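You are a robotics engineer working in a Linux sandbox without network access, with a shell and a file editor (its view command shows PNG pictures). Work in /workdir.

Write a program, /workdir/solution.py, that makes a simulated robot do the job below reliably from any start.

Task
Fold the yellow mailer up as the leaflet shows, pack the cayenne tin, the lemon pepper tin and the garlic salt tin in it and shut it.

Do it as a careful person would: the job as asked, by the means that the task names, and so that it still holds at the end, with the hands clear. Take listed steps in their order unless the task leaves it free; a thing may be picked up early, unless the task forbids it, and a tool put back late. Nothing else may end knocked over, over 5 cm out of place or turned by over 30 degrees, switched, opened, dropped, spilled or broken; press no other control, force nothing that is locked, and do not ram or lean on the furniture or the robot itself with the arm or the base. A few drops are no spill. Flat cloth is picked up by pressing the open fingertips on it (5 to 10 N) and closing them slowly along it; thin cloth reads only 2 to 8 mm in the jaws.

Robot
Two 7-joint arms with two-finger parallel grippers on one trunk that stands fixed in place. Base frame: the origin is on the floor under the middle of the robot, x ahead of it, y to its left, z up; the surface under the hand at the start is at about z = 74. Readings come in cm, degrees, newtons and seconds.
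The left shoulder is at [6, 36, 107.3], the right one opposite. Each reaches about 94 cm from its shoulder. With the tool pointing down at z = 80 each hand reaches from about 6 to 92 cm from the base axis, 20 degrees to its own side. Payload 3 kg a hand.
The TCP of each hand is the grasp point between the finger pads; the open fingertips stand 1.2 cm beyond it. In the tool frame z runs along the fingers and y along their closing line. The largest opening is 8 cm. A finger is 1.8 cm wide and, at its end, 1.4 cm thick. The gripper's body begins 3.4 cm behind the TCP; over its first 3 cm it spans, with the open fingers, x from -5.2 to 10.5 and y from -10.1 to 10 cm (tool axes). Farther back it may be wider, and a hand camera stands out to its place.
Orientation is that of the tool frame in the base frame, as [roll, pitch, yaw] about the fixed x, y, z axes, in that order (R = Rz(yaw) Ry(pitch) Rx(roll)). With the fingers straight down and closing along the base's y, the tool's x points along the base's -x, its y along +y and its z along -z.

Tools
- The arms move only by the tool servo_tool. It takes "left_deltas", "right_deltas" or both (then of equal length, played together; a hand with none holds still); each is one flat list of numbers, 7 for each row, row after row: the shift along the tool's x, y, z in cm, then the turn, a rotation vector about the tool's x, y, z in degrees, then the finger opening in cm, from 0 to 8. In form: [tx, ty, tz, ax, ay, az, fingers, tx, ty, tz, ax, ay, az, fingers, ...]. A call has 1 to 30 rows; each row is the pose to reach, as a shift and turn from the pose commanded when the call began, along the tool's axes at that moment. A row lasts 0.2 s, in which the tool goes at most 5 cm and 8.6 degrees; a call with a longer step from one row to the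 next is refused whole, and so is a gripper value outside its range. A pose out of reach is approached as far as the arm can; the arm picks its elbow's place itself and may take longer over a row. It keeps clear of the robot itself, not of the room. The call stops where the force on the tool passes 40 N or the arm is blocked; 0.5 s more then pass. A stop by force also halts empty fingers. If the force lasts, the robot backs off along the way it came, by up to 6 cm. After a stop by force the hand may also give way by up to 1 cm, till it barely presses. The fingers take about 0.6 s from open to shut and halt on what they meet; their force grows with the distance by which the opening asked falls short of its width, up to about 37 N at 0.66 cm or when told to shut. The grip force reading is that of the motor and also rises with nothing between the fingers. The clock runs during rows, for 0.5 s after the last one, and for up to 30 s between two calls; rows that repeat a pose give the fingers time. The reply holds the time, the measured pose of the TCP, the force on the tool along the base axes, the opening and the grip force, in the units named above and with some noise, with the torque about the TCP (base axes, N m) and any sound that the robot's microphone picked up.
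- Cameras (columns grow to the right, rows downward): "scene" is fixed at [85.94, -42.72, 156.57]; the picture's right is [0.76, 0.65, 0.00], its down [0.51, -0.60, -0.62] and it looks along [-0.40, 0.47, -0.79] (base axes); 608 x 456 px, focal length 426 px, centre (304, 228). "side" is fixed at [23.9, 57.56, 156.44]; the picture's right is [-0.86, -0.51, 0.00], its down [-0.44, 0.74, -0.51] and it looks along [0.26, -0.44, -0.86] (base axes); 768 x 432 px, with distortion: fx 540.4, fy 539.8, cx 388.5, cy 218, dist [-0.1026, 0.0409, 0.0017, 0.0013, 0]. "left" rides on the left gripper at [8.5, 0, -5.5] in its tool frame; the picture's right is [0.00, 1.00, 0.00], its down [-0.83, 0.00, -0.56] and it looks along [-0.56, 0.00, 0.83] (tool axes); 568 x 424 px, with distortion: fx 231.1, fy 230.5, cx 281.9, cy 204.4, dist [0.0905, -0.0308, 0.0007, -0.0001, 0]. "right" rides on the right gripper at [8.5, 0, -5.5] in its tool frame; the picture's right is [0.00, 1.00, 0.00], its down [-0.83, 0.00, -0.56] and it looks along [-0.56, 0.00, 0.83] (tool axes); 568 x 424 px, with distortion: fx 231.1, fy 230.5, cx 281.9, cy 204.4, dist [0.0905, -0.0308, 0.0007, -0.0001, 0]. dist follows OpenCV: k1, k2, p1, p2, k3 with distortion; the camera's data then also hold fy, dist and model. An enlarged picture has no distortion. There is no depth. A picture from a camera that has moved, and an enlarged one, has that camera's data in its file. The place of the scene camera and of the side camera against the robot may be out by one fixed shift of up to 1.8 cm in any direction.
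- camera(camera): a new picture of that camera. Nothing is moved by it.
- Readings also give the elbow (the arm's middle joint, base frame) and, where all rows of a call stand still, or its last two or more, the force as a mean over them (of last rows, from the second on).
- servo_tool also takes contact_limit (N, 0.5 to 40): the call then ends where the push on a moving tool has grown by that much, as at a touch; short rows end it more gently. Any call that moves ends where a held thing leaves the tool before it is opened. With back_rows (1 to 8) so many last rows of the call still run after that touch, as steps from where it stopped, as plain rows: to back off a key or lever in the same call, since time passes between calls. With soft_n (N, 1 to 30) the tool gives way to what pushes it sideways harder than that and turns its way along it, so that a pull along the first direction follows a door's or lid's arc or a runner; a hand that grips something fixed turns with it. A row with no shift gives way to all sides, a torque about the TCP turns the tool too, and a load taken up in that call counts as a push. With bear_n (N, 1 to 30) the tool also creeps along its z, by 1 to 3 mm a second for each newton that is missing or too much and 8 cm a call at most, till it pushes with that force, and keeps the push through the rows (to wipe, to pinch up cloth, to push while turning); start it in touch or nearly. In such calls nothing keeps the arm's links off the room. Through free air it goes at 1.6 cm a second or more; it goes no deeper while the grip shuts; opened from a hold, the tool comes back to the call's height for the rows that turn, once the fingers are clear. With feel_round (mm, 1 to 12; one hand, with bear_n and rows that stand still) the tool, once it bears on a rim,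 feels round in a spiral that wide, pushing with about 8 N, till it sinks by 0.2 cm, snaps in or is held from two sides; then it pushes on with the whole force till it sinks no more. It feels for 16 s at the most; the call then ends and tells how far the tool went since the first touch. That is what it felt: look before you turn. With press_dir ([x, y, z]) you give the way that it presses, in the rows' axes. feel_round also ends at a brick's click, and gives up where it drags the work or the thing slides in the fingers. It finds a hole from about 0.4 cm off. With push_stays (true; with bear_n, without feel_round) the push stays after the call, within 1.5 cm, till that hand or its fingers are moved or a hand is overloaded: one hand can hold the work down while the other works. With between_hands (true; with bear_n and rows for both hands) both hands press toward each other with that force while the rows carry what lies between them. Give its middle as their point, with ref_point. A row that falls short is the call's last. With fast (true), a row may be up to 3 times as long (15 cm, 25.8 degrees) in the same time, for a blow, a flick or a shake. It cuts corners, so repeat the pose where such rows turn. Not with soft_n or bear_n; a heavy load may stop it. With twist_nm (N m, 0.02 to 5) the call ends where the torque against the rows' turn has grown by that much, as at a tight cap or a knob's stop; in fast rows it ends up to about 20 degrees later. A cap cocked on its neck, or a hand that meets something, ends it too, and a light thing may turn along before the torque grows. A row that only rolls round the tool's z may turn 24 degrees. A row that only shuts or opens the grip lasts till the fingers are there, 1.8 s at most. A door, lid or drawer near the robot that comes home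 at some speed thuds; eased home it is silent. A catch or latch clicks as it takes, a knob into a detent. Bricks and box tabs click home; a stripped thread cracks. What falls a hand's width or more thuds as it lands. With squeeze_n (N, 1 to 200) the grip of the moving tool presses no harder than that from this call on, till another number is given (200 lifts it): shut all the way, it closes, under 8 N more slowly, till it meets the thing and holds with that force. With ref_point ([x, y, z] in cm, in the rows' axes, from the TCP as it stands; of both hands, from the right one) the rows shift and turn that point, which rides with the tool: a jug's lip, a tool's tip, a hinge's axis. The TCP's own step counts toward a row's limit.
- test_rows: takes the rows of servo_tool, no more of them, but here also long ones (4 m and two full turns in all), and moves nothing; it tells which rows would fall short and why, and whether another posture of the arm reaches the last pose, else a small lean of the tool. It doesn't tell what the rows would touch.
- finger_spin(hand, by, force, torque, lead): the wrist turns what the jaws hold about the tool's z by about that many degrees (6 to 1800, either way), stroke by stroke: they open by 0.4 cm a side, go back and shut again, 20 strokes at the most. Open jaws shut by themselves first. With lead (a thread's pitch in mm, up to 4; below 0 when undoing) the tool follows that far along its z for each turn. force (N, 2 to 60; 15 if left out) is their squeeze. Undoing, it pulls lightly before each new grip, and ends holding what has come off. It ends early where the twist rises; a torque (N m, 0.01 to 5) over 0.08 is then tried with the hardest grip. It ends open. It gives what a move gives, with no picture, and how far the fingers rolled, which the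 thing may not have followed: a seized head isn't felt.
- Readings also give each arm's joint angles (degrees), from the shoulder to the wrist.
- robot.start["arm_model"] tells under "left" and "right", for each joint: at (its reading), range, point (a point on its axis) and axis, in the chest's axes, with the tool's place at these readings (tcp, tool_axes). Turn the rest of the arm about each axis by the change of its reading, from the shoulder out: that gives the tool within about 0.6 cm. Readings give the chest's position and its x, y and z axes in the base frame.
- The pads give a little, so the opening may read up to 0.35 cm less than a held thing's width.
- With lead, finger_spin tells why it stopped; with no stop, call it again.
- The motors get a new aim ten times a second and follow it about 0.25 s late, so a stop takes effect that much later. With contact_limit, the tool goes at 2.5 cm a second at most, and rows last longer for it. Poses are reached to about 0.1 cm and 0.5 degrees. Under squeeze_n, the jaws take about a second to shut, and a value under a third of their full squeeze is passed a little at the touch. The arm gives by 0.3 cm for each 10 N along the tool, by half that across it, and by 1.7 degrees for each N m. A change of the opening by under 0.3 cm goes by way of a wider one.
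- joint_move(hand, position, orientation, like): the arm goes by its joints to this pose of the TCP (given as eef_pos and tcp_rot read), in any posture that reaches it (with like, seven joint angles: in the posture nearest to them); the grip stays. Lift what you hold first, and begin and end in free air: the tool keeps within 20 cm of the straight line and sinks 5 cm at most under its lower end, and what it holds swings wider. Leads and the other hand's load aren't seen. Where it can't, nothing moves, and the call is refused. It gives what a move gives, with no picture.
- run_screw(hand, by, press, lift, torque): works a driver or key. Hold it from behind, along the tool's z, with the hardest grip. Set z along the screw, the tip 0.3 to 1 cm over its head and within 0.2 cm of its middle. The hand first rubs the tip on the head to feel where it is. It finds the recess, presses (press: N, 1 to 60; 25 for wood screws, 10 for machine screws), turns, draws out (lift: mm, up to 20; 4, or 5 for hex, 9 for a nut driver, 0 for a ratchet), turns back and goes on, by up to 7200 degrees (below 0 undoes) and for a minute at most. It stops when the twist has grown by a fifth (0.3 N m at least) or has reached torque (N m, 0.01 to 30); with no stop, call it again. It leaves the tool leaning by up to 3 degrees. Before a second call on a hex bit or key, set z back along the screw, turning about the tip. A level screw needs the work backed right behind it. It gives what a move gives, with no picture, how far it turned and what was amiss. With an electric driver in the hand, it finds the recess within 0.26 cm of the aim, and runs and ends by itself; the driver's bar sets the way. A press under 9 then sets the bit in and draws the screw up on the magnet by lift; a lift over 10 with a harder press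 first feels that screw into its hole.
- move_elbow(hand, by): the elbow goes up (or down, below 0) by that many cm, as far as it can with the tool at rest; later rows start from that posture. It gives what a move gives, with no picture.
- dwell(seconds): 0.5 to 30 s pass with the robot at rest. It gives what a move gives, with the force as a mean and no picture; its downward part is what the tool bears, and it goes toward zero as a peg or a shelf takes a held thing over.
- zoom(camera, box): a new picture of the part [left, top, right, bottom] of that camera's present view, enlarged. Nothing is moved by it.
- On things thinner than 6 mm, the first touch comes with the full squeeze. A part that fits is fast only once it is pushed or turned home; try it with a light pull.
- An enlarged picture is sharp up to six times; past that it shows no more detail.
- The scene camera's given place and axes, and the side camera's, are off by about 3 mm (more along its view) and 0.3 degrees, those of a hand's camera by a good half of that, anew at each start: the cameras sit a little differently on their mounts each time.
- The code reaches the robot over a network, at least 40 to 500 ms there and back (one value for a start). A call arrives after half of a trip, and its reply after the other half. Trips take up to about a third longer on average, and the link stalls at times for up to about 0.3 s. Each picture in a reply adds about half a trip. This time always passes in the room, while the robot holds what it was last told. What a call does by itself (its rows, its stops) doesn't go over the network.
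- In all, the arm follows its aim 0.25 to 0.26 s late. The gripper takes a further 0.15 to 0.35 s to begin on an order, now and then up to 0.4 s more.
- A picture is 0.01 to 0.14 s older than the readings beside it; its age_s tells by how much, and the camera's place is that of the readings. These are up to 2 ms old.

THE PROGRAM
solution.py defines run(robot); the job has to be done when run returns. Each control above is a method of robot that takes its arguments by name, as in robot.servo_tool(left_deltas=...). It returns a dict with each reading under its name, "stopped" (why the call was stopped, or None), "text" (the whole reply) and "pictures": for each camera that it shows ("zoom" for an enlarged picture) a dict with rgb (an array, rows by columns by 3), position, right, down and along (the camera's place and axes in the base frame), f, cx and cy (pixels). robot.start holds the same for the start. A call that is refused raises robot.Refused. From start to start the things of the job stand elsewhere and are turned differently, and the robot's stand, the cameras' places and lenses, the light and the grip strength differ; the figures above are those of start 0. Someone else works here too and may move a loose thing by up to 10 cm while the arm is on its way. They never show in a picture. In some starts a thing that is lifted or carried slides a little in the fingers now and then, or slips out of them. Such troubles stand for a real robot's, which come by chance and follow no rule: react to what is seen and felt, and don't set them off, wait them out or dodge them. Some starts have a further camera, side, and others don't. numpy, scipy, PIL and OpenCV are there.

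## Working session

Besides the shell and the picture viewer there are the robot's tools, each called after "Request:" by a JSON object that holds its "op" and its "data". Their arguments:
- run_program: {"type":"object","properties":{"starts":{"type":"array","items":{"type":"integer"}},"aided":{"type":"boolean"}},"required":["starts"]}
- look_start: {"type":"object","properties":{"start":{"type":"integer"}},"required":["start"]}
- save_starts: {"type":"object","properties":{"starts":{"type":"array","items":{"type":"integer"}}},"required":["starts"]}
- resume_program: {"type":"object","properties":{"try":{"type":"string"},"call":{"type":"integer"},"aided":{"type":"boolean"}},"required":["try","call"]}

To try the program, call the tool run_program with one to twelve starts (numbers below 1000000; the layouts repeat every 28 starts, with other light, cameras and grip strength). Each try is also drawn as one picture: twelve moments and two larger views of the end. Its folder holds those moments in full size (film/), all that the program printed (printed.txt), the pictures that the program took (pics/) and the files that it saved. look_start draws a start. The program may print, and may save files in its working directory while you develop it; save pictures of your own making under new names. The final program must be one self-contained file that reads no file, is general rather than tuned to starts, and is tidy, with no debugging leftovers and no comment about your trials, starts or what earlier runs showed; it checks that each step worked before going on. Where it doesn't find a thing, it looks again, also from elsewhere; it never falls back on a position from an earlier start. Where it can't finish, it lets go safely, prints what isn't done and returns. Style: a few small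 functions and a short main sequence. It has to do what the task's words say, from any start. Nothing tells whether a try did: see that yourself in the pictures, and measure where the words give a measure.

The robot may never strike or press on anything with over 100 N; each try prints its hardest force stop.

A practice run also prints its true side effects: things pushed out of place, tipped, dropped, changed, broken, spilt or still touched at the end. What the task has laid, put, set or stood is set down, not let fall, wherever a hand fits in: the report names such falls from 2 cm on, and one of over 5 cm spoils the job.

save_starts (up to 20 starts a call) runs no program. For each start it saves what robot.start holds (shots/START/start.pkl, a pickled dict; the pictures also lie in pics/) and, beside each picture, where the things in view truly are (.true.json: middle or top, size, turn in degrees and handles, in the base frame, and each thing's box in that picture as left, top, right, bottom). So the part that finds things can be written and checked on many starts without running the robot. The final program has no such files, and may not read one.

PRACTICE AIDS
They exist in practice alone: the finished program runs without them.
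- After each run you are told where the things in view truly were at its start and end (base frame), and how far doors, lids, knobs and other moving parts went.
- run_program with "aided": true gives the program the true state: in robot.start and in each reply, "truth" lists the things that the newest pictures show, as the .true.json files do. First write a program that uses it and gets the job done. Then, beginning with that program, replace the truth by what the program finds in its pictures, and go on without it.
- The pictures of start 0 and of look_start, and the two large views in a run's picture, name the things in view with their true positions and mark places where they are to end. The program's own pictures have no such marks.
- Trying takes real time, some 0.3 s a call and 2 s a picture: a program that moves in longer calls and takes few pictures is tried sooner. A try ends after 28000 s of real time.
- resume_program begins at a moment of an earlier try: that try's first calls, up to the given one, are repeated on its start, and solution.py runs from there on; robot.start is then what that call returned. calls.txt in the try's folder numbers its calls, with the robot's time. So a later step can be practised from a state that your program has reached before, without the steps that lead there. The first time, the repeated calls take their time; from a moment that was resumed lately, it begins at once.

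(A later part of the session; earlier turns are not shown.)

```bash
cd /workdir; cat src/6_pack.py src/7_main.py; cat dev.py
```

```text
# ---------------------------------------------------------------- packing

def tin_edges(height):
    return flat_edges((3.9, 2.45), (-3.9, 2.45), (-3.9, -2.45), (3.9, -2.45), (3.9, 2.45), height=height)


def grid(xs, ys, height):
    x, y = np.meshgrid(np.arange(*xs, 0.5), np.arange(*ys, 0.5))
    return np.stack([x, y, 0 * x + height], -1)


def spot_tin(rig, site, colour):
    """The rough pose of the tin of this colour, seen from high up."""
    points = grid((site.edge + 1, 88), (-50, site.side + 20), 2)
    rig.right.go(to((*rig.right.tip[:2], max(rig.right.tip[2], 18))))
    for place in ((44, -20, 28), (42, 2, 30), (58, -20, 28)):
        rig.right.stand_square(place)
        view = rig.right.view(colour)
        share = cv2.blur(np.maximum(view.at(placed(ROOM, points)), 0), (13, 13))
        if share.max() > 0.2:
            x, y, _ = points.reshape(-1, 3)[share.argmax()]
            return search(view, tin_edges(2), vec(x, y, 0), 2.5, 90, 0.5)
    raise Failed(f'the {colour} tin is not to be seen')


def facing_robot(tin):
    """The same tin pose, with its x axis pointing where the right hand's camera has room."""
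    return vec(*tin[:2], wrap(2 * (tin[2] + 150)) / 2 - 150)


def pick_tin(rig, tin, colour):
    """Look at the tin from right above, take it by its long sides, and lift it a little."""
    arm = rig.right
    for _ in range(3):
        tin = facing_robot(tin)
        arm.go(to((-5.7, 0, 12), hand(0, -20), 7), frame=tin)
        view = arm.view(colour)
        on_board = view.for_colour('teal').at(placed(tin, grid((-5, 5.1), (-4, 4.1), 0.8))).max(0).mean() > 0.3
        floor = 0.8 * on_board
        seen = locate(view, tin_edges(floor + 1.6), tin, reach=8, turn=90, least=4)
        if seen is None:
            return False
        moved, tin = np.hypot(*(seen - tin)[:2]), facing_robot(seen)
        if moved < 1.5:
            break
    arm.go(to((0, 0, 4.5), hand(0)), frame=tin)
    if arm.go(to((0, 0, floor + 0.7)), frame=tin, step=0.5, contact_limit=5) and 4.4 < arm.grip(0) < 5.2:
        return arm.go(to((0, 0, 4.6)), frame=tin, carrying=True) and arm.width > 4.4
    arm.grip(7)
    return False


def watch_box(rig):
    """Look at the open box from its left, out of the right hand's way."""
    rig.left.go(to((-24, -7, 19), hand(-150, 10), 8))
    return look(rig.left, BOX)


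def stow_tin(rig, slot, colour):
    """Carry the held tin low to the box, lift it over the wall and set it down in its slot."""
    arm = rig.right
    if not arm.go(to((19, 0.4, 4.6), hand(-90)), carrying=True):
        return False
    watch_box(rig)
    arm.view(colour)
    axes, tip = tilted(hand(-90), 90 + 90 * slot, 19 * abs(slot)), vec(4.9 * slot, 0.4, 1.95)
    above = to((4.2 * slot, 0.4, 9.5), axes)
    if not arm.go(to((19, 0.4, 4.6)), to((17, 0.4, 9.5)), above, to(tip + [-0.3 * slot, 0, 4]), carrying=True):
        return False
    arm.go(to(tip + [-0.3 * slot, 0, 2]), to(tip), step=0.5, contact_limit=6)
    arm.grip(5.4)
    arm.go(to(arm.aimed[0] + [-0.6 * slot, 0, 1.5]), above, step=1.5)
    return True


def in_box(rig, colour):
    """Look down into the box: does the tin of this colour lie in it?"""
    rig.right.go(to((2, 1, 14), hand(-90, -8), 7))
    inside = rig.right.view(colour).at(placed(rig.pose, grid((-8.5, 8.6), (-4.5, 4.6), 1.9)))
    return (inside > 0.3).sum() * 0.25 > 8


def pack_tin(rig, site, name, colour, slot):
    arm = rig.right
    for _ in range(8):
        tin = spot_tin(rig, site, colour)
        watch_box(rig)
        dropped_in = np.all(np.abs(seen_from(rig.pose, placed(tin, (0, 0, 0)))[:2]) < [9, 5])
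        if (dropped_in or pick_tin(rig, tin, colour) and stow_tin(rig, slot, colour)) and in_box(rig, colour):
            return
        arm.grip(7)
        arm.go(to((*arm.tip[:2], max(arm.tip[2], 14))))
    raise Failed(f'the {name} tin could not be packed')


# ---------------------------------------------------------------- shutting

def lid_point(angle, along):
    """A point on the lid's outside, with the lid `angle` up from shut."""
    return BACK_CREASE + 5.91 * ray(Y, 89) + along * ray(-Y, angle) + 0.14 * ray(-Y, angle + 90)


def hold_down(rig):
    """Bear on the right wall's outer rim with both fingers, out of the lid's way."""
    arm, axes = rig.right, hand(0, 34)
    rim = vec(9.96, -0.3, 6.2) + 0.1 * axes[:, 0]
    for _ in range(4):
        watch_box(rig)
        arm.go(to((16, -0.3, 16), axes, 6.5), to(rim + 2 * Z))
        if watch_box(rig) < 0.6:
            arm.go(to(rim + 0.4 * Z))
            arm.press(29)
            if watch_box(rig) < 0.8:
                return
        arm.go(to((16, -0.3, 16)))
    raise Failed('the box could not be held down')


def swing_lid(arm):
    """Push the lid forward from behind, then turn the hand so that it can open along the lid."""
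    def behind(angle, axes, along, u=-3, gap=0):
        normal = ray(-Y, angle + 90)
        return to(lid_point(angle, along) + gap * normal + corner(axes, normal) + u * X, axes, 0)

    axes = hand(-90, -14)
    start = behind(128, axes, 9.6, gap=1.5)[0] + Y
    arm.go(to((-20, 0, 27)), to((-8, 8, 27), axes, 0), to(start + 10 * Z), to(start))
    arm.go(*[behind(angle, axes, 9) for angle in (120, 105, 90, 70, 55, 42)], step=0.8)
    arm.go(*[behind(42, tilted(hand(camera), 90, lean), along, u) for camera, lean, along, u in (
        (-90, 30, 8.2, -3), (-90, 42, 7.4, -3), (-135, 42, 7, -2), (-180, 42, 7, 1.5))], step=0.8, turn=7)


def tuck_in(arm):
    """With one finger on the lid, bend the tuck flap under with the other and press the lid home."""
    def on_top(angle, along, lean, opening):
        across = ray(Y, lean)
        back = opening / 2 + 0.7 - 0.7 * np.clip((angle + lean) / 10, -1, 1)
        return to(lid_point(angle, along) - back * across + 1.5 * X, tilted(hand(180), -90, lean), opening)

    def astride(angle, bend, down, along):
        flap = (lid_point(angle, 9.96) - 0.14 * ray(-Y, angle + 90) + down * ray(-Y, angle - bend)
                + 0.14 * ray(-Y, angle - bend + 90))
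        span = lid_point(angle, along) - flap
        return on_top(angle, along, heading(span[1:]), np.linalg.norm(span))

    arm.go(*[on_top(42, 6.5, -44, opening) for opening in (1.5, 3, 4.5, 6, 6.6)], step=0.5)
    for place in ((42, 45, 3.8, 6.5), (42, 60, 3.7, 6.4), (42, 75, 3.6, 6.2), (41, 90, 3.4, 5.9),
                  (40, 102, 3.3, 5.6), (37, 110, 3.2, 5.2), (31, 110, 3.1, 4.6), (26, 108, 2.7, 4.5),
                  (21, 104, 2.1, 4.5), (16, 99, 1.6, 4.5)):
        arm.go(astride(*place), step=0.3, turn=4)
    for angle, along in ((14, 4.7), (6, 5), (0, 5), (-4, 5)):
        arm.go(on_top(angle, along, 0, 6.9), step=0.3)
    arm.shift(4 * Z, step=0.5)


def is_shut(rig):
    rig.left.go(to((-12, 0, 20)))
    rig.right.shift(vec(3, 0, 5), step=1)
    rig.right.go(to((24, -4, 20), hand(-60)))
    rig.dwell(3)
    watch_box(rig)
    far_corner = [[lid_point(angle, along) + u * X for along in (8.5, 9, 9.5) for u in (7.8, 8.3)]
                  for angle in range(9, 130, 4)]
    return rig.left.view().at(placed(rig.pose, far_corner)).mean(1).max() < 0.3


def shut_lid(rig):
    for _ in range(3):
        hold_down(rig)
        swing_lid(rig.left)
        tuck_in(rig.left)
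        if is_shut(rig):
            return
    raise Failed('the lid would not stay shut')


# ---------------------------------------------------------------- the job

TINS = (('cayenne', 'red', RIGHT), ('lemon pepper', 'green', LEFT), ('garlic salt', 'blue', 0))


def stand_clear(rig):
    """Open both hands and lift them straight up."""
    for arm in rig.arms.values():
        try:
            arm.grip(min(arm.width + 2.5, 8), squeeze_n=200)
            arm.go(to((*arm.tip[:2], max(arm.tip[2], 25))), step=2)
        except (Failed, rig.robot.Refused) as error:
            print(f'The {arm.name} hand could not be drawn back: {error}.')


def run(robot):
    rig = Rig(robot)
    undone = ['fold the mailer'] + [f'pack the {name} tin' for name, _, _ in TINS] + ['shut the lid']
    try:
        site = Site(rig)
        fold_mailer(rig, site)
        undone.pop(0)
        for tin in TINS:
            pack_tin(rig, site, *tin)
            undone.pop(0)
        shut_lid(rig)
        print('The mailer is folded, packed and shut.')
    except (Failed, robot.Refused) as error:
        print(f'Stopped: {error}. Not done: {", ".join(undone)}.')
        stand_clear(rig)

# ======== dev
import sys, pickle, traceback
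np.set_printoptions(suppress=True,precision=2,linewidth=200)
say=print; LOG=open('log.txt','w'); JL=open('joints.txt','w')
def print(*a): say(*a,file=LOG,flush=True)
def jlog(rig,tag):
    r=rig.reply; f=lambda v:' '.join('%4d'%round(x) for x in v)
    say('%3d %-16s L'%(N(rig),tag[:16]),f(r['left_joint angles']),' R',f(r['right_joint angles']),' E',f(r['right_elbow']),file=JL,flush=True)
SHOWN={}; VERB=set(); LAST={}; CALL0=[0]
def truth_pose(r):
    th={t['name'].replace('yellow mailer','').strip():t for t in r.get('truth') or []}
    if '' not in th: return None
    loc={'front wall':(0,-5.15),'back wall':(0,5.15),'left outer wall':(-9.82,0),'right outer wall':(9.82,0)}
    a=[(0,0)];q=[th['']['centre'][:2]]
    for n,p in loc.items():
        if n in th: a.append(p); q.append(th[n]['pivot'][:2])
    for s,sg in (('left',-1),('right',1)):
        if s+' wall top' in th and s+' outer wall' in th and abs(th[s+' outer wall']['now'])<3: a.append((15.74*sg,0)); q.append(th[s+' wall top']['pivot'][:2])
    if len(a)<2: return vec(*q[0],th['']['yaw'])
    a=np.array(a,float)@[1,1j]; q=np.array(q)@[1,1j]; e=np.sum((q-q.mean())*np.conj(a-a.mean())); e/=abs(e); o=q.mean()-e*a.mean()
    return vec(o.real,o.imag,np.degrees(np.angle(e)))
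def angles(r,tol=2.5):
    o=[]
    for t in r.get('truth') or []:
        if 'now' in t:
            k=''.join(w[0] for w in t['name'].split()[2:])+('' if 'wing' not in t['name'] else 'g')
            if abs(SHOWN.get(k,0)-t['now'])>tol: o.append('%s=%d'%(k,round(t['now']))); SHOWN[k]=t['now']
        elif t['name']=='yellow mailer' and t['tilt']>2: o.append('tilt%d'%t['tilt'])
    return ' '.join(sorted(o))
def where():
    st=[f for f in traceback.extract_stack() if f.filename==__file__ or 'solution' in f.filename]
    st=[f for f in st if f.name not in ('where','_view','_move','move','go','play','_play','shift','grip','back_out','press','run','job','_look','look','<lambda>','w','attempt','<listcomp>')]
    return (st[-1].name,st[-1].lineno) if st else ('job',0)
def N(rig): return rig.robot._n-1+CALL0[0]
def state(rig,arms):
    o=[]
    for a in arms:
        d=a.tip-a.aimed[0]
        o.append(a.name[0].upper()+str(np.round(a.tip,2))+(f' d{d}' if np.abs(d).max()>0.25 else '')+(f' F{np.round(a.force,1)}' if np.abs(a.force).max()>2 else '')+(f' g{a.width}' if abs(a.width-a.aim[2])>0.1 else ''))
    t=truth_pose(rig.reply)
    if t is not None and apart(t,LAST.get('t',t*0))>0.35: LAST['t']=t; o.append('M%s'%np.round(t,1))
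    return ' '.join(o)+' '+angles(rig.reply)
play0=Rig.play
def _play(rig,rows,wary,options):
    r=play0(rig,rows,wary,options); w=where()
    extra=[l[:170] for l in rig.reply['text'].split('\n') if not l.startswith(('left_','right_','chest','time','stops so','hardest press')) and 'joints allow' not in l and l.strip()]
    jlog(rig,w[0]); LAST['elb']=min(LAST.get('elb',(0,)),(rig.reply['right_elbow'][1],w[0]))
    if rig.reply['right_elbow'][1]<-39: extra.append('ELB%s %s'%(np.round(rig.reply['right_elbow']),np.round(rig.reply['right_joint angles']).astype(int)))
    if extra or w[0] in VERB or 'all' in VERB: print(f'[{N(rig)}] {w[0]}:{w[1]}',state(rig,rows),*extra,*([np.round(a.read('joint angles')).astype(int) for a in rows] if r[0] and 'reach' in r[0] else []))
    return r
Rig.play=_play
view0=Arm.view
def _view(arm,colour='yellow'):
    rb=arm.rig.robot
    class Spy:
        def camera(s,**k): LAST['r']=rb.camera(**k); return LAST['r']
    arm.rig.robot=Spy(); v=view0(arm,colour); arm.rig.robot=rb; r=LAST['r']
    if r.get('truth') is not None:
        pickle.dump(dict(picture=v.picture,fix=arm.fix,truth=r['truth'],tp=truth_pose(r),guess=arm.rig.pose,where=where(),hidden=v.hidden,colour=colour,tip=arm.measured()),open('v%03d_%s.pkl'%(N(arm.rig),where()[0]),'wb'))
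    return v
Arm.view=_view
def err(pose,r=None):
    t=truth_pose(r or LAST['r'])
    if t is None or pose is None: return pose
    return np.r_[seen_from(t,placed(pose,(0,0,0)))[:2],wrap(pose[2]-t[2])]
look0=look; CHEAT=[False]
def _look(arm,model,*a,**k):
    w=where(); rig=arm.rig; before=rig.pose
    if CHEAT[0]:
        v=arm.view(); p=locate(v,model,rig.pose); t=truth_pose(LAST['r'])
        if t is None: t=rig.pose
        print(f'[{N(rig)}] {w[0]} look{arm.name[0]} (cheat) err',err(p),round(refine(v,model,t)[1]),angles(LAST['r'])); rig.pose=t; return apart(t,before)
    m=look0(arm,model,*a,**k); print(f'[{N(rig)}] {w[0]} look{arm.name[0]} moved {m:.2f} err',err(rig.pose),angles(LAST['r'])); return m
look=_look
def traced(name):
    f=globals()[name]
    def w(*a,**k):
        rig=a[0] if isinstance(a[0],Rig) else a[0].rig
        try: r=f(*a,**k)
        except Failed as e: print(f'[{N(rig)}] {name} FAILED {e}',angles(rig.reply)); raise
        print(f"[{N(rig)}] {name} t={rig.reply['time']:.0f}",'' if r is None else r,angles(rig.reply),tins(rig) if 'tin' in name else ''); return r
    globals()[name]=w
def snap(rig,cam='scene',at=(0,3,3),half=22):
    c=rig.robot.camera(camera=cam)['pictures'][cam]; P=placed(rig.pose,at); x,y=View(c,np.zeros(6),'red').pixels(P); w=half*c['f']/((P-c['position'])@c['along']); H,W=c['rgb'].shape[:2]; w=min(w,W/2); h=w*H/W
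    x=np.clip(x,w,W-w); y=np.clip(y,h,H-h); rig.robot.zoom(camera=cam,box=[int(x-w),int(y-h),int(x+w),int(y+h)])
def dev_run(robot,job):
    if 'left_eef_pos' not in robot.start: robot.start=dict(robot.dwell(seconds=0.5),truth=robot.start.get('truth'))
    rig=Rig(robot)
    try: job(rig)
    except Failed as e: print('HALT',e); say('HALT',N(rig),e); snap(rig)
    say('elbow',LAST.get('elb'),'raised',LAST.get('ne'))
for n in 'slide_blank calibrate curl_lid crease_back fold_front_wall take_hold fold_ears stand_back_wall raise_side roll_hem latch_hem fold_wing fold_tuck spot_tin pick_tin stow_tin in_box hold_down swing_lid tuck_in is_shut'.split(): traced(n)
def mksite(rig):
    s=Site(rig); print('site edge',s.edge,'far %.1f side %.1f'%(s.far,s.side),'A',s.lid_left,'B',s.lid_away(0),'err',err(rig.pose,rig.reply)); return s

def tins(rig):
    o=[]; tp=truth_pose(rig.reply); tp=rig.pose if tp is None else tp
    for t in rig.reply.get('truth') or []:
        if t['name'].endswith(' tin') and np.abs(vec(*t['centre'])-LAST.get(t['name'],0)).max()>0.25:
            LAST[t['name']]=vec(*t['centre']); o.append('%s%s/%d/%d'%(t['name'][0],seen_from(tp,t['centre']).round(1),wrap(t['yaw']-tp[2]),t['tilt']))
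    return ' '.join(o)
me0=Arm.mind_elbow
def _me(a):
    r=a.rig.reply; me0(a)
    if r is not a.rig.reply: LAST['ne']=LAST.get('ne',0)+1; jlog(a.rig,'RAISE')
Arm.mind_elbow=_me
def resumed(rig,call,fixL=None,fixR=None,edge=34,far=78,side=22):
    CALL0[0]=call; t=truth_pose(rig.robot.start)
    if t is None: t=truth_pose(rig.robot.camera(camera='scene'))
    rig.pose=t
    if fixL is not None: rig.left.fix=vec(*fixL); rig.right.fix=vec(*fixR)
    s=Site.__new__(Site); s.edge,s.far,s.side=edge,far,side; return s
```

```bash
cd /workdir; for s in 47 55 40; do echo "=== $s"; cat runs/093_start$s/log.txt | cut -c1-230; done
```

```text
=== 47
site edge 25.0 far 64.5 side 22.0 A [ 38.53  22.   -18.  ] B [ 45.53  22.   -90.  ] err [0.   0.07 0.13]
[11] slide_blank t=36   
[29] calibrate t=57 True  
[31] pin_blank lookl moved 0.05 err [-0.1   0.07 -0.31] 
[34] pin_blank lookl moved 0.11 err [-0.12  0.1  -0.16] 
[47] curl_lid t=82  l=8 
[55] crease_back t=110 True bw=81 l=-29 lbe=-9 rbe=-9 
[57] fold_front_wall lookr moved 0.29 err [-0.01 -0.    0.1 ] 
[59] fold_front_wall lookr moved 0.03 err [ 0.01 -0.    0.16] 
[71] fold_front_wall t=147  bw=70 fw=88 rbe=-6 
[75] bring lookl moved 0.07 err [ 0.03  0.02 -0.12] 
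[81] fold_ears t=175  lbe=75 lfe=81 
[84] stand_back_wall t=183   
[91] raise_side t=198  bw=75 lbe=80 lfe=87 liw=6 low=62 lwt=7 
[95] roll_hem t=210  lbe=93 lfe=90 liw=89 low=90 lwt=58 
[98] latch_hem:888 L[-8.57 -0.86  1.88] F[ 3.3 -2.8  5.3] g4.64 M[ 45.7  24.  -90.5] lbe=89 stopped in row 24 (left hand): the held thing left the tool; the commanded pose is now the measured one
[103] latch_hem:888 L[-8.82 -0.71  1.62] F[1.1 0.  5.3] bw=82 liw=74 lwt=84 stopped in row 24 (left hand): the held thing left the tool; the commanded pose is now the measured one
[108] latch_hem:892 L[-9.56 -0.91  1.58] d[-0.   -0.06  0.69] F[-0.1 -3.7 23.1] g0.95 liw=91 lwt=90 heard: click
[111] latch_hem t=290   
[120] take_hold t=306   
[124] bring lookr moved 0.33 err [ 0.3   0.03 -0.  ] 
[131] fold_ears t=333  rbe=72 rfe=70 
[140] raise_side t=349  row=4 rwt=13 
[146] roll_hem t=362  rfe=80 
[170] latch_hem FAILED the right inner wall did not latch rfe=70
HALT the right inner wall did not latch
=== 55
site edge 25.0 far 68.7 side 22.0 A [ 42.74  22.   -18.  ] B [ 49.74  22.   -90.  ] err [-0.06 -0.02  0.07]
[10] slide_blank t=24   
[19] slide_blank t=43   
[39] calibrate t=67 True  
[41] pin_blank lookl moved 0.11 err [-0.01  0.11 -0.17] 
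[44] pin_blank lookl moved 0.07 err [-0.02  0.07 -0.15] 
[55] curl_lid t=91  l=8 
[62] crease_back:745 L[-0.03 19.98  6.39] F[-0.2 -1.1  2.1] M[ 42.8  22.1 -20.8] bw=79 l=-28 lbe=-7 rbe=-7 stopped in row 14 (right hand): the force on the tool passed its limit at 40 N (the readings are from after the stop); the 
[64] crease_back t=121 True  
[66] fold_front_wall lookr moved 0.29 err [-0.01 -0.11  0.17] 
[68] fold_front_wall lookr moved 0.02 err [-0.01 -0.12  0.22] 
[80] fold_front_wall t=158  bw=69 fw=89 
[84] bring lookl moved 0.16 err [0.08 0.06 0.03] 
[90] fold_ears t=186  lbe=76 lfe=82 
[93] stand_back_wall t=193   
[100] raise_side t=208  lbe=80 lfe=87 liw=6 low=63 lwt=7 
[104] roll_hem:873 L[-8.52 -0.99  2.9 ] M[ 49.9  24.1 -90. ] bw=73 lbe=92 liw=92 low=90 lwt=56 stopped in row 10 (left hand): the held thing left the tool; the commanded pose is now the measured one
[105] roll_hem t=222  lbe=89 liw=89 
[108] latch_hem:888 L[-8.51 -0.95  1.93] F[-0.6 -1.6  4.3] lbe=91 liw=99 stopped in row 24 (left hand): the held thing left the tool; the commanded pose is now the measured one
[117] latch_hem:892 L[-9.54 -0.91  1.59] d[-0.05 -0.06  0.72] F[-3.1 -4.  24.1] g0.96 bw=83 lfe=90 liw=94 lwt=87 heard: click
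[120] latch_hem t=292   
[129] take_hold t=309   
[133] bring lookr moved 0.43 err [0.48 0.08 0.36] 
[140] fold_ears t=336  rbe=72 rfe=66 
[149] raise_side t=352  rwt=17 
[155] roll_hem t=365  rfe=80 
[179] latch_hem FAILED the right inner wall did not latch rfe=67
HALT the right inner wall did not latch
=== 40
site edge 38.0 far 83.4 side 22.0 A [ 50.  22. -18.] B [ 50.  22. -90.] err [-0.1   0.03 -0.07]
[7] slide_blank:572 L[-22.1    3.47   0.32] R[ 9.57 -9.17  0.14] M[ 48.4  25.1 -91.3]  stopped in row 19 (left hand): the force on the tool changed by as much as was asked; the commanded pose now lies on the row's line, as far alo
[8] slide_blank t=16   
[17] slide_blank:572 L[ -9.99 -10.36  -0.02] R[15.96 12.92  0.05] M[ 49.5  22.1 -26. ]  stopped in row 24 (right hand): the force on the tool changed by as much as was asked; the commanded pose now lies on the row's line, as far a
[18] slide_blank t=43   
[27] slide_blank t=61   
[47] calibrate t=87 True  
[49] pin_blank lookl moved 0.11 err [-0.05 -0.03 -0.17] 
[52] pin_blank lookl moved 0.10 err [-0.02 -0.05 -0.06] 
[63] curl_lid t=112   
[68] crease_back t=136 False  
[72] overlook:499 L[-7.55 -2.48 37.08] d[0.02 0.27 0.08] R[ 10.03 -45.15  30.19] M[ 50.1  22.  -19.9]  ELB[  1. -39. 139.] [ 24 -25  -6 147  -3  58  20]
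[89] calibrate t=163 True  
[91] pin_blank lookl moved 0.17 err [-0.07  0.01 -0.14] 
[94] pin_blank lookl moved 0.13 err [-0.06  0.04  0.04] 
[108] curl_lid t=189  l=7 
[116] crease_back t=216 True bw=81 l=-28 lbe=-9 rbe=-9 
[118] fold_front_wall lookr moved 0.35 err [-0.05 -0.2   0.17] 
[120] fold_front_wall lookr moved 0.11 err [-0.13 -0.23  0.06] 
[132] fold_front_wall t=251  bw=70 fw=90 rbe=-6 
[136] bring lookl moved 0.25 err [ 0.11 -0.12 -0.02] 
[142] fold_ears t=279  lbe=75 lfe=66 
[145] stand_back_wall t=286   
[152] raise_side t=301  lwt=21 
[156] roll_hem:873 L[-7.86 -0.48  5.79] F[-0.1  1.3  6.3] g4.61 M[ 50.3  23.8 -90.9] bw=78 lfe=75 stopped in row 6 (left hand): the force on the tool passed its limit at 46 N (the readings are from after the stop); the commanded p
[157] roll_hem FAILED a move was stopped: stopped in row 6 (left hand): the force on the tool passed its limit at 46 N (the readings are from after the stop); the commanded pose is now the measured one 
HALT a move was stopped: stopped in row 6 (left hand): the force on the tool passed its limit at 46 N (the readings are from after the stop); the commanded pose is now the measured one
```

```bash
cd /workdir; grep -H -E "fold_ears|raise_side" runs/089_start*/log.txt runs/093_start{28,36,41,50,53}/log.txt runs/08[3-8]*/log.txt | cut -c1-150; for s in 28 53; do echo "=== $s"; sed -n '/fold_tuck/,$p' runs/093_start$s/log.txt | cut -c1-260; done
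```

```text
runs/089_start30/log.txt:[82] fold_ears t=180  lbe=76 lfe=82 
runs/089_start30/log.txt:[92] raise_side t=204  lbe=81 lfe=87 liw=6 low=63 lwt=7 
runs/089_start30/log.txt:[130] fold_ears t=317  rbe=75 rfe=78 
runs/089_start30/log.txt:[139] raise_side t=335  rbe=83 rfe=86 riw=7 row=61 rwt=8 
runs/089_start33/log.txt:[82] fold_ears t=177  lbe=76 lfe=82 
runs/089_start33/log.txt:[92] raise_side t=201  lbe=81 lfe=87 liw=6 low=64 lwt=7 
runs/089_start33/log.txt:[130] fold_ears t=322  rbe=76 rfe=76 
runs/089_start33/log.txt:[139] raise_side t=339  rbe=83 rfe=86 riw=7 row=59 rwt=10 
runs/089_start35/log.txt:[91] fold_ears t=225  lbe=74 lfe=82 
runs/089_start35/log.txt:[101] raise_side t=249  lbe=80 lfe=87 liw=6 low=62 lwt=7 
runs/089_start35/log.txt:[141] fold_ears t=384  rbe=77 rfe=80 
runs/089_start35/log.txt:[150] raise_side t=401  rbe=84 rfe=87 riw=6 row=62 rwt=7 
runs/089_start47/log.txt:[82] fold_ears t=177  lbe=75 lfe=80 
runs/089_start47/log.txt:[92] raise_side t=200  bw=75 lbe=80 lfe=87 liw=6 low=62 lwt=7 
runs/089_start48/log.txt:[81] fold_ears t=192  lbe=75 lfe=83 
runs/089_start48/log.txt:[91] raise_side t=216  lbe=80 lfe=87 liw=7 low=62 lwt=7 
runs/089_start48/log.txt:[130] fold_ears t=349  rbe=75 rfe=79 
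runs/089_start48/log.txt:[139] raise_side t=366  rbe=84 rfe=86 riw=7 row=62 rwt=8 
runs/093_start28/log.txt:[100] fold_ears t=236  bw=72 lbe=74 lfe=80 
runs/093_start28/log.txt:[110] raise_side t=261  bw=75 lbe=80 lfe=87 liw=6 low=62 lwt=7 
runs/093_start28/log.txt:[148] fold_ears t=391  rbe=77 rfe=76 
runs/093_start28/log.txt:[157] raise_side t=409  rbe=83 rfe=86 riw=7 row=60 rwt=10 
runs/093_start36/log.txt:[82] fold_ears t=179  lbe=75 lfe=82 
runs/093_start36/log.txt:[92] raise_side t=202  lbe=79 lfe=87 liw=6 low=60 lwt=11 
runs/093_start36/log.txt:[131] fold_ears t=334  rbe=76 rfe=79 
runs/093_start36/log.txt:[140] raise_side t=351  rbe=84 rfe=87 riw=7 row=62 rwt=8 
runs/093_start41/log.txt:[82] fold_ears t=175  lbe=78 lfe=81 
runs/093_start41/log.txt:[92] raise_side t=198  lbe=81 lfe=87 liw=6 low=63 lwt=7 
runs/093_start41/log.txt:[132] fold_ears t=315  rbe=76 rfe=78 
runs/093_start41/log.txt:[141] raise_side t=331  rbe=84 rfe=87 riw=6 row=62 rwt=7 
runs/093_start50/log.txt:[92] fold_ears t=227  lbe=77 lfe=79 
runs/093_start50/log.txt:[102] raise_side t=252  lbe=80 lfe=87 liw=6 low=60 lwt=12 
runs/093_start50/log.txt:[141] fold_ears t=388  rbe=76 rfe=80 
runs/093_start50/log.txt:[150] raise_side t=407  rbe=84 rfe=87 riw=6 row=62 rwt=7 
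runs/093_start53/log.txt:[77] fold_ears t=170  lbe=75 lfe=83 
runs/093_start53/log.txt:[87] raise_side t=193  lbe=80 lfe=87 liw=6 low=63 lwt=7 
runs/093_start53/log.txt:[128] fold_ears t=334  rbe=76 rfe=75 
runs/093_start53/log.txt:[137] raise_side t=351  rbe=83 rfe=86 riw=6 row=60 rwt=8 
runs/086_start2/log.txt:[65] fold_ears:796 L[-13.03   2.76   3.16] M[ 49.6  23.4 -88.4] fw=90 lbe=39 lfe=82 stopped in row 13 (left hand): the force o
runs/086_start2/log.txt:[65] fold_ears FAILED a move was stopped: stopped in row 13 (left hand): the force on the tool passed its limit at 43 N (the r
runs/086_start8/log.txt:[70] fold_ears t=169  lbe=76 lfe=81 
runs/086_start8/log.txt:[79] raise_side t=192  lbe=80 lfe=87 liw=6 low=62 lwt=7 
runs/086_start8/log.txt:[116] fold_ears t=317  rbe=77 rfe=77 
runs/086_start8/log.txt:[123] raise_side t=333  rbe=84 rfe=86 riw=6 row=62 rwt=8 
=== 28
[212] fold_tuck t=531  tf=47 
FIX [0.11727379660881376, 0.05603002478226874, 0.056237398547994234, 0.3189312085017576, -0.06544311631448149, -0.09708897513104406] [0.004197445489203258, 0.11996288715362671, 0.3108523868498336, 0.22405049296743526, 0.029305461251850344, -0.04469032039418308
[217] spot_tin t=539 [ 62.5 -19.5 -20. ] rwt=88 c[41.9 13.3  1.6]/-114/0 l[49.5  9.4  1.6]/-119/0 g[57.   5.4  1.6]/-113/0
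[219] watch_box lookl moved 0.14 err [-0.01 -0.03 -0.16] 
[226] pick_tin t=554 True  c[42.  13.   4.6]/-114/0
[230] watch_box lookl moved 0.04 err [ 0.   -0.02 -0.23] 
[236] stow_tin t=572 True  c[5.  0.2 1.1]/-89/0
[238] in_box t=573 True  
[241] spot_tin t=578 [ 59.  -27.5 -28. ]  
[243] watch_box lookl moved 0.43 err [-0.01 -0.04 -0.32] 
[250] pick_tin t=591 True  l[49.3  8.8  4.6]/-119/0
[254] watch_box lookl moved 0.05 err [ 0.   -0.01 -0.07] 
[260] stow_tin t=609 True  l[-4.9  0.3  1.1]/-90/0
[262] in_box t=611 True  
[265] spot_tin t=616 [ 55. -35. -26.]  
[267] watch_box lookl moved 0.01 err [ 0.01 -0.01 -0.31] 
[274] pick_tin t=629 True  g[56.7  4.8  4.7]/-113/0
[278] watch_box lookl moved 0.01 err [-0.01 -0.02 -0.08] 
[282] stow_tin:1037 R[0.01 0.52 2.64] g4.81 M[ 49.3  21.7 -89.4]  stopped in row 8 (right hand): the force on the tool changed by as much as was asked; the commanded pose now lies on the row's line, as far along as the tool got
[284] stow_tin t=645 True  g[-0.   0.5  1.9]/-90/21
[286] in_box t=647 True  
[288] watch_box lookl moved 0.07 err [-0.05 -0.05 -0.01] 
[296] watch_box lookl moved 0.04 err [-0.02 -0.03 -0.01] 
[300] watch_box lookl moved 0.05 err [-0.02 -0.    0.09] 
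[300] hold_down t=667   
[303] swing_lid t=682  bw=91 fw=84 l=46 
[306] tuck_in:1117 L[ 1.45 -2.59 11.31] tf=59 the left forearm leant on something, up to 12 N stopped in row 2 (right hand): the arm was blocked (hand on something outside); the commanded pose is now the measured one
[306] tuck_in FAILED a move was stopped: stopped in row 2 (right hand): the arm was blocked (hand on something outside); the commanded pose is now the measured one 
HALT a move was stopped: stopped in row 2 (right hand): the arm was blocked (hand on something outside); the commanded pose is now the measured one
=== 53
[192] fold_tuck t=465  fw=86 tf=47 
FIX [0.11283272344120815, -0.16220341600073107, 0.3311524116291237, -0.072960587800901, 0.03900246934124077, -0.14055818069226214] [0.18107434228324876, -0.20525518157402944, 0.153947802381236, 0.09236265040457926, -0.013157235960920714, -0.19199500545726278]
[197] spot_tin t=473 [ 61.  -24.5  12. ] rwt=86 c[46.8 11.6  1.6]/101/0 l[38.4 10.3  1.6]/96/0 g[30.   9.   1.6]/102/0
[199] watch_box lookl moved 0.12 err [ 0.06  0.01 -0.06] 
[206] pick_tin t=488 True  c[46.9 11.5  4.6]/101/0
[210] watch_box lookl moved 0.05 err [0.11 0.04 0.14] 
[216] stow_tin t=503 True  c[5.5 0.3 1.1]/89/0
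[218] in_box t=505 True  
[221] spot_tin t=510 [ 60. -16.   6.]  
[223] watch_box lookl moved 0.66 err [0.06 0.08 0.16] 
[230] pick_tin t=523 True  l[37.6 10.4  4.8]/97/0
[233] watch_box lookl moved 0.02 err [ 0.05  0.08 -0.07] 
[239] stow_tin t=537 True  l[-4.9  0.5  1.1]/92/0
[241] in_box t=538 True  
[244] spot_tin t=543 [58.5 -8.  12. ]  
[246] watch_box lookl moved 0.29 err [0.05 0.07 0.17] 
[253] pick_tin t=555 True  g[29.6  9.1  5. ]/103/0
[256] watch_box lookl moved 0.02 err [ 0.06  0.07 -0.06] 
[262] stow_tin t=568 True  l[-5.2  0.5  1.1]/92/0 g[0.1 0.5 1.1]/90/0
[264] in_box t=569 True  
[266] watch_box lookl moved 0.07 err [ 0.1   0.07 -0.18] 
[273] watch_box lookl moved 0.04 err [ 0.12  0.06 -0.12] 
[277] watch_box lookl moved 0.07 err [0.1  0.02 0.2 ] 
[277] hold_down t=585   
[280] swing_lid t=600  bw=91 l=45 
[282] tuck_in:1117 L[ 1.47 -2.55 11.78] M[ 49.5  21.8 -89.5] tf=52 the left forearm leant on something, up to 10 N
[283] tuck_in:1117 L[ 1.54 -2.54 11.36] tf=60 the left forearm leant on something, up to 15 N stopped in row 2 (right hand): the force on the tool passed its limit at 40 N (the readings are from after the stop); the commanded pose is now the measured one
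[286] tuck_in:1117 L[ 1.5  -2.48 11.02] tf=67 the left forearm leant on something, up to 19 N stopped in row 2 (right hand): the force on the tool passed its limit at 40 N (the readings are from after the stop); the commanded pose is now the measured one
[288] tuck_in:1117 L[ 1.49 -2.42 10.95] F[-0.7 -1.   2.8]  stopped in row 2 (right hand): the force on the tool passed its limit at 40 N (the readings are from after the stop); the commanded pose is now the measured one
[293] tuck_in:1117 L[ 1.5  -1.37  9.48] F[ 1.  -1.5  2.3] l=49 tf=110 stopped in row 2 (left hand): the held thing left the tool; the commanded pose is now the measured one
[303] tuck_in t=639  l=79 tf=96 
[312] watch_box lookl moved 0.39 err [ 0.07 -0.02  0.04] lwt=82
[313] is_shut t=655 False  
[315] watch_box lookl moved 0.08 err [0.1  0.05 0.04] 
[320] watch_box lookl moved 0.03 err [0.09 0.05 0.03] fw=83
[324] watch_box lookl moved 0.05 err [ 0.06  0.05 -0.21] 
[324] hold_down t=669   
[327] swing_lid t=684   
[343] tuck_in t=711   
[350] watch_box lookl moved 0.15 err [ 0.1   0.02 -0.1 ] 
[351] is_shut t=724 False  
[353] watch_box lookl moved 0.07 err [ 0.09  0.07 -0.  ] 
[358] watch_box lookl moved 0.01 err [ 0.08  0.07 -0.15] 
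[362] watch_box lookl moved 0.06 err [0.07 0.06 0.1 ] 
[362] hold_down t=738   
[365] swing_lid t=753   
[381] tuck_in t=779   
[388] watch_box lookl moved 0.31 err [0.09 0.06 0.1 ] 
[389] is_shut t=793 False  
HALT the lid would not stay shut
```

```bash
cd /workdir; ls runs/093_start47 runs/093_start47/film | head -70; grep -H "bring look" runs/089_start*/log.txt runs/093_start*/log.txt | cut -c1-120; for s in 28 53 36 41 50; do echo == $s; grep -E "hold_down|swing_lid|tuck_in" runs/093_start$s/joints.txt | awk '{k=$2; if(k!=p){if(l)print l; print}; p=k; l=$0}' | head -5; grep -m3 tuck_in runs/093_start$s/joints.txt | tail -1; done
```

```text
runs/093_start47:
calls.txt
film
film.png
joints.txt
log.txt
pics
printed.txt
solution.py
v002_overlook.pkl
v003___init__.pkl
v014_overlook.pkl
v017_calibrate.pkl
v018_calibrate.pkl
v024_calibrate.pkl
v025_calibrate.pkl
v028_calibrate.pkl
v029_calibrate.pkl
v031_pin_blank.pkl
v034_pin_blank.pkl
v057_fold_front_wall.pkl
v059_fold_front_wall.pkl
v075_bring.pkl
v124_bring.pkl

runs/093_start47/film:
00_0s.png
01_32s.png
02_50s.png
03_72s.png
04_96s.png
05_127s.png
06_155s.png
07_198s.png
08_239s.png
09_303s.png
10_360s.png
11_421s.png
runs/089_start30/log.txt:[76] bring lookl moved 0.10 err [0.17 0.02 0.09] 
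runs/089_start30/log.txt:[123] bring lookr moved 0.27 err [ 0.11  0.02 -0.07] 
runs/089_start30/log.txt:[177] bring lookl moved 0.15 err [ 0.13  0.05 -0.35] 
runs/089_start33/log.txt:[76] bring lookl moved 0.31 err [0.18 0.11 0.39] 
runs/089_start33/log.txt:[123] bring lookr moved 0.26 err [0.1  0.09 0.09] 
runs/089_start33/log.txt:[178] bring lookl moved 0.20 err [ 0.18  0.07 -0.42] 
runs/089_start35/log.txt:[85] bring lookl moved 0.13 err [ 0.08 -0.07  0.04] 
runs/089_start35/log.txt:[134] bring lookr moved 0.21 err [-0.04 -0.01 -0.02] 
runs/089_start35/log.txt:[189] bring lookl moved 0.30 err [ 0.05 -0.05  0.21] 
runs/089_start47/log.txt:[76] bring lookl moved 0.12 err [ 0.04  0.05 -0.12] 
runs/089_start48/log.txt:[75] bring lookl moved 0.17 err [ 0.09  0.08 -0.18] 
runs/089_start48/log.txt:[123] bring lookr moved 0.13 err [0.03 0.12 0.15] 
runs/089_start48/log.txt:[180] bring lookl moved 0.12 err [ 0.07  0.08 -0.29] 
runs/093_start28/log.txt:[94] bring lookl moved 0.17 err [ 0.06 -0.03  0.17] 
runs/093_start28/log.txt:[141] bring lookr moved 0.33 err [ 0.11 -0.04  0.15] 
runs/093_start28/log.txt:[196] bring lookl moved 0.37 err [ 0.02 -0.    0.23] 
runs/093_start36/log.txt:[76] bring lookl moved 0.21 err [ 0.04 -0.   -0.03] 
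runs/093_start36/log.txt:[124] bring lookr moved 0.21 err [-0.03 -0.01  0.1 ] 
runs/093_start36/log.txt:[180] bring lookl moved 0.28 err [ 0.08 -0.02  0.06] 
runs/093_start40/log.txt:[136] bring lookl moved 0.25 err [ 0.11 -0.12 -0.02] 
runs/093_start41/log.txt:[76] bring lookl moved 0.28 err [0.17 0.02 0.06] 
runs/093_start41/log.txt:[125] bring lookr moved 0.22 err [-0.    0.09 -0.35] 
runs/093_start41/log.txt:[181] bring lookl moved 0.19 err [ 0.14  0.08 -0.36] 
runs/093_start47/log.txt:[75] bring lookl moved 0.07 err [ 0.03  0.02 -0.12] 
runs/093_start47/log.txt:[124] bring lookr moved 0.33 err [ 0.3   0.03 -0.  ] 
runs/093_start50/log.txt:[86] bring lookl moved 0.34 err [ 0.03  0.07 -0.31] 
runs/093_start50/log.txt:[134] bring lookr moved 0.18 err [-0.01  0.04  0.05] 
runs/093_start50/log.txt:[189] bring lookl moved 0.38 err [-0.07  0.06 -0.32] 
runs/093_start53/log.txt:[71] bring lookl moved 0.27 err [0.15 0.05 0.26] 
runs/093_start53/log.txt:[121] bring lookr moved 0.25 err [0.1  0.07 0.2 ] 
runs/093_start53/log.txt:[176] bring lookl moved 0.29 err [0.11 0.06 0.06] 
runs/093_start55/log.txt:[84] bring lookl moved 0.16 err [0.08 0.06 0.03] 
runs/093_start55/log.txt:[133] bring lookr moved 0.43 err [0.48 0.08 0.36] 
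== 28
294 hold_down        L   44  -43  -70  158  -44   47  -48  R   24   34   26  117   55   13 -100  E   27  -23  129
298 hold_down        L   44  -43  -70  158  -44   47  -48  R   22   38   28  116   57   10 -104  E   28  -23  128
301 swing_lid        L   54   42  -51  104   36   68  -12  R   22   38   28  116   56   10 -104  E   28  -23  128
303 swing_lid        L   44   33  -31  110   24   85  -91  R   22   38   28  116   56   11 -104  E   28  -23  128
304 tuck_in          L   45   28  -32  114   22   87  -89  R   21   38   28  116   56   11 -104  E   28  -23  128
306 tuck_in          L  -10   10   29  140    0   43  -70  R   21   38   28  116   56   11 -104  E   28  -23  127
== 53
271 hold_down        L   44  -41  -70  158  -42   45  -48  R   20   35   29  118   51   11  -98  E   27  -24  129
275 hold_down        L   45  -41  -70  158  -42   45  -48  R   19   39   31  116   52    9 -101  E   29  -24  127
278 swing_lid        L   55   43  -52  104   37   68  -13  R   18   40   31  116   52    9 -100  E   29  -24  128
280 swing_lid        L   44   34  -32  109   24   86  -91  R   18   40   31  116   52    9 -100  E   29  -24  127
281 tuck_in          L   46   28  -32  114   22   88  -90  R   18   40   31  116   52    9 -100  E   29  -24  127
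283 tuck_in          L   -3   10   22  139    2   45  -72  R   18   40   31  116   52    9 -100  E   29  -24  127
== 36
273 hold_down        L   46  -43  -73  157  -45   47  -47  R   27   35   22  116   57   14 -101  E   26  -22  129
277 hold_down        L   46  -43  -73  157  -45   47  -46  R   24   39   25  114   59   12 -105  E   28  -22  127
280 swing_lid        L   54   44  -52  103   38   69  -14  R   24   39   25  114   59   12 -105  E   28  -23  127
282 swing_lid        L   44   35  -33  109   24   86  -92  R   24   39   25  114   58   13 -105  E   28  -22  127
283 tuck_in          L   46   29  -33  113   23   88  -90  R   24   39   25  114   58   13 -105  E   28  -22  127
285 tuck_in          L    2   13   16  134    4   54  -74  R   23   39   26  114   59   12 -107  E   28  -23  127
== 41
289 hold_down        L  112   24 -128  156   43   46 -110  R   28   34   21  116   59   14 -102  E   26  -22  129
293 hold_down        L  112   24 -128  156   43   46 -110  R   25   38   24  114   61   12 -106  E   28  -22  127
296 swing_lid        L   61   51  -61  102   46   74  -18  R   25   38   24  114   61   12 -107  E   28  -22  127
298 swing_lid        L   42   34  -30  108   23   86  -91  R   25   38   24  114   61   12 -106  E   28  -22  127
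299 tuck_in          L   43   29  -30  113   21   88  -89  R   25   38   24  114   61   12 -106  E   28  -22  127
301 tuck_in          L  -16   11   34  140   -4   42  -68  R   25   38   24  114   61   13 -106  E   28  -22  127
== 50
289 hold_down        L   47  -42  -73  156  -43   46  -50  R   32   34   17  115   62   16 -103  E   25  -21  129
293 hold_down        L   47  -42  -73  156  -43   46  -50  R   30   38   20  113   64   14 -107  E   27  -21  128
296 swing_lid        L   54   44  -52  102   38   69  -14  R   30   38   20  113   64   14 -107  E   27  -21  128
298 swing_lid        L   32   32  -19  109   18   84  -88  R   30   38   20  113   64   14 -107  E   27  -21  127
299 tuck_in          L   35   27  -21  113   18   86  -86  R   30   38   20  113   64   14 -107  E   27  -21  127
301 tuck_in          L  -25   13   42  140   -8   42  -66  R   30   38   20  113   64   14 -107  E   27  -21  127
```

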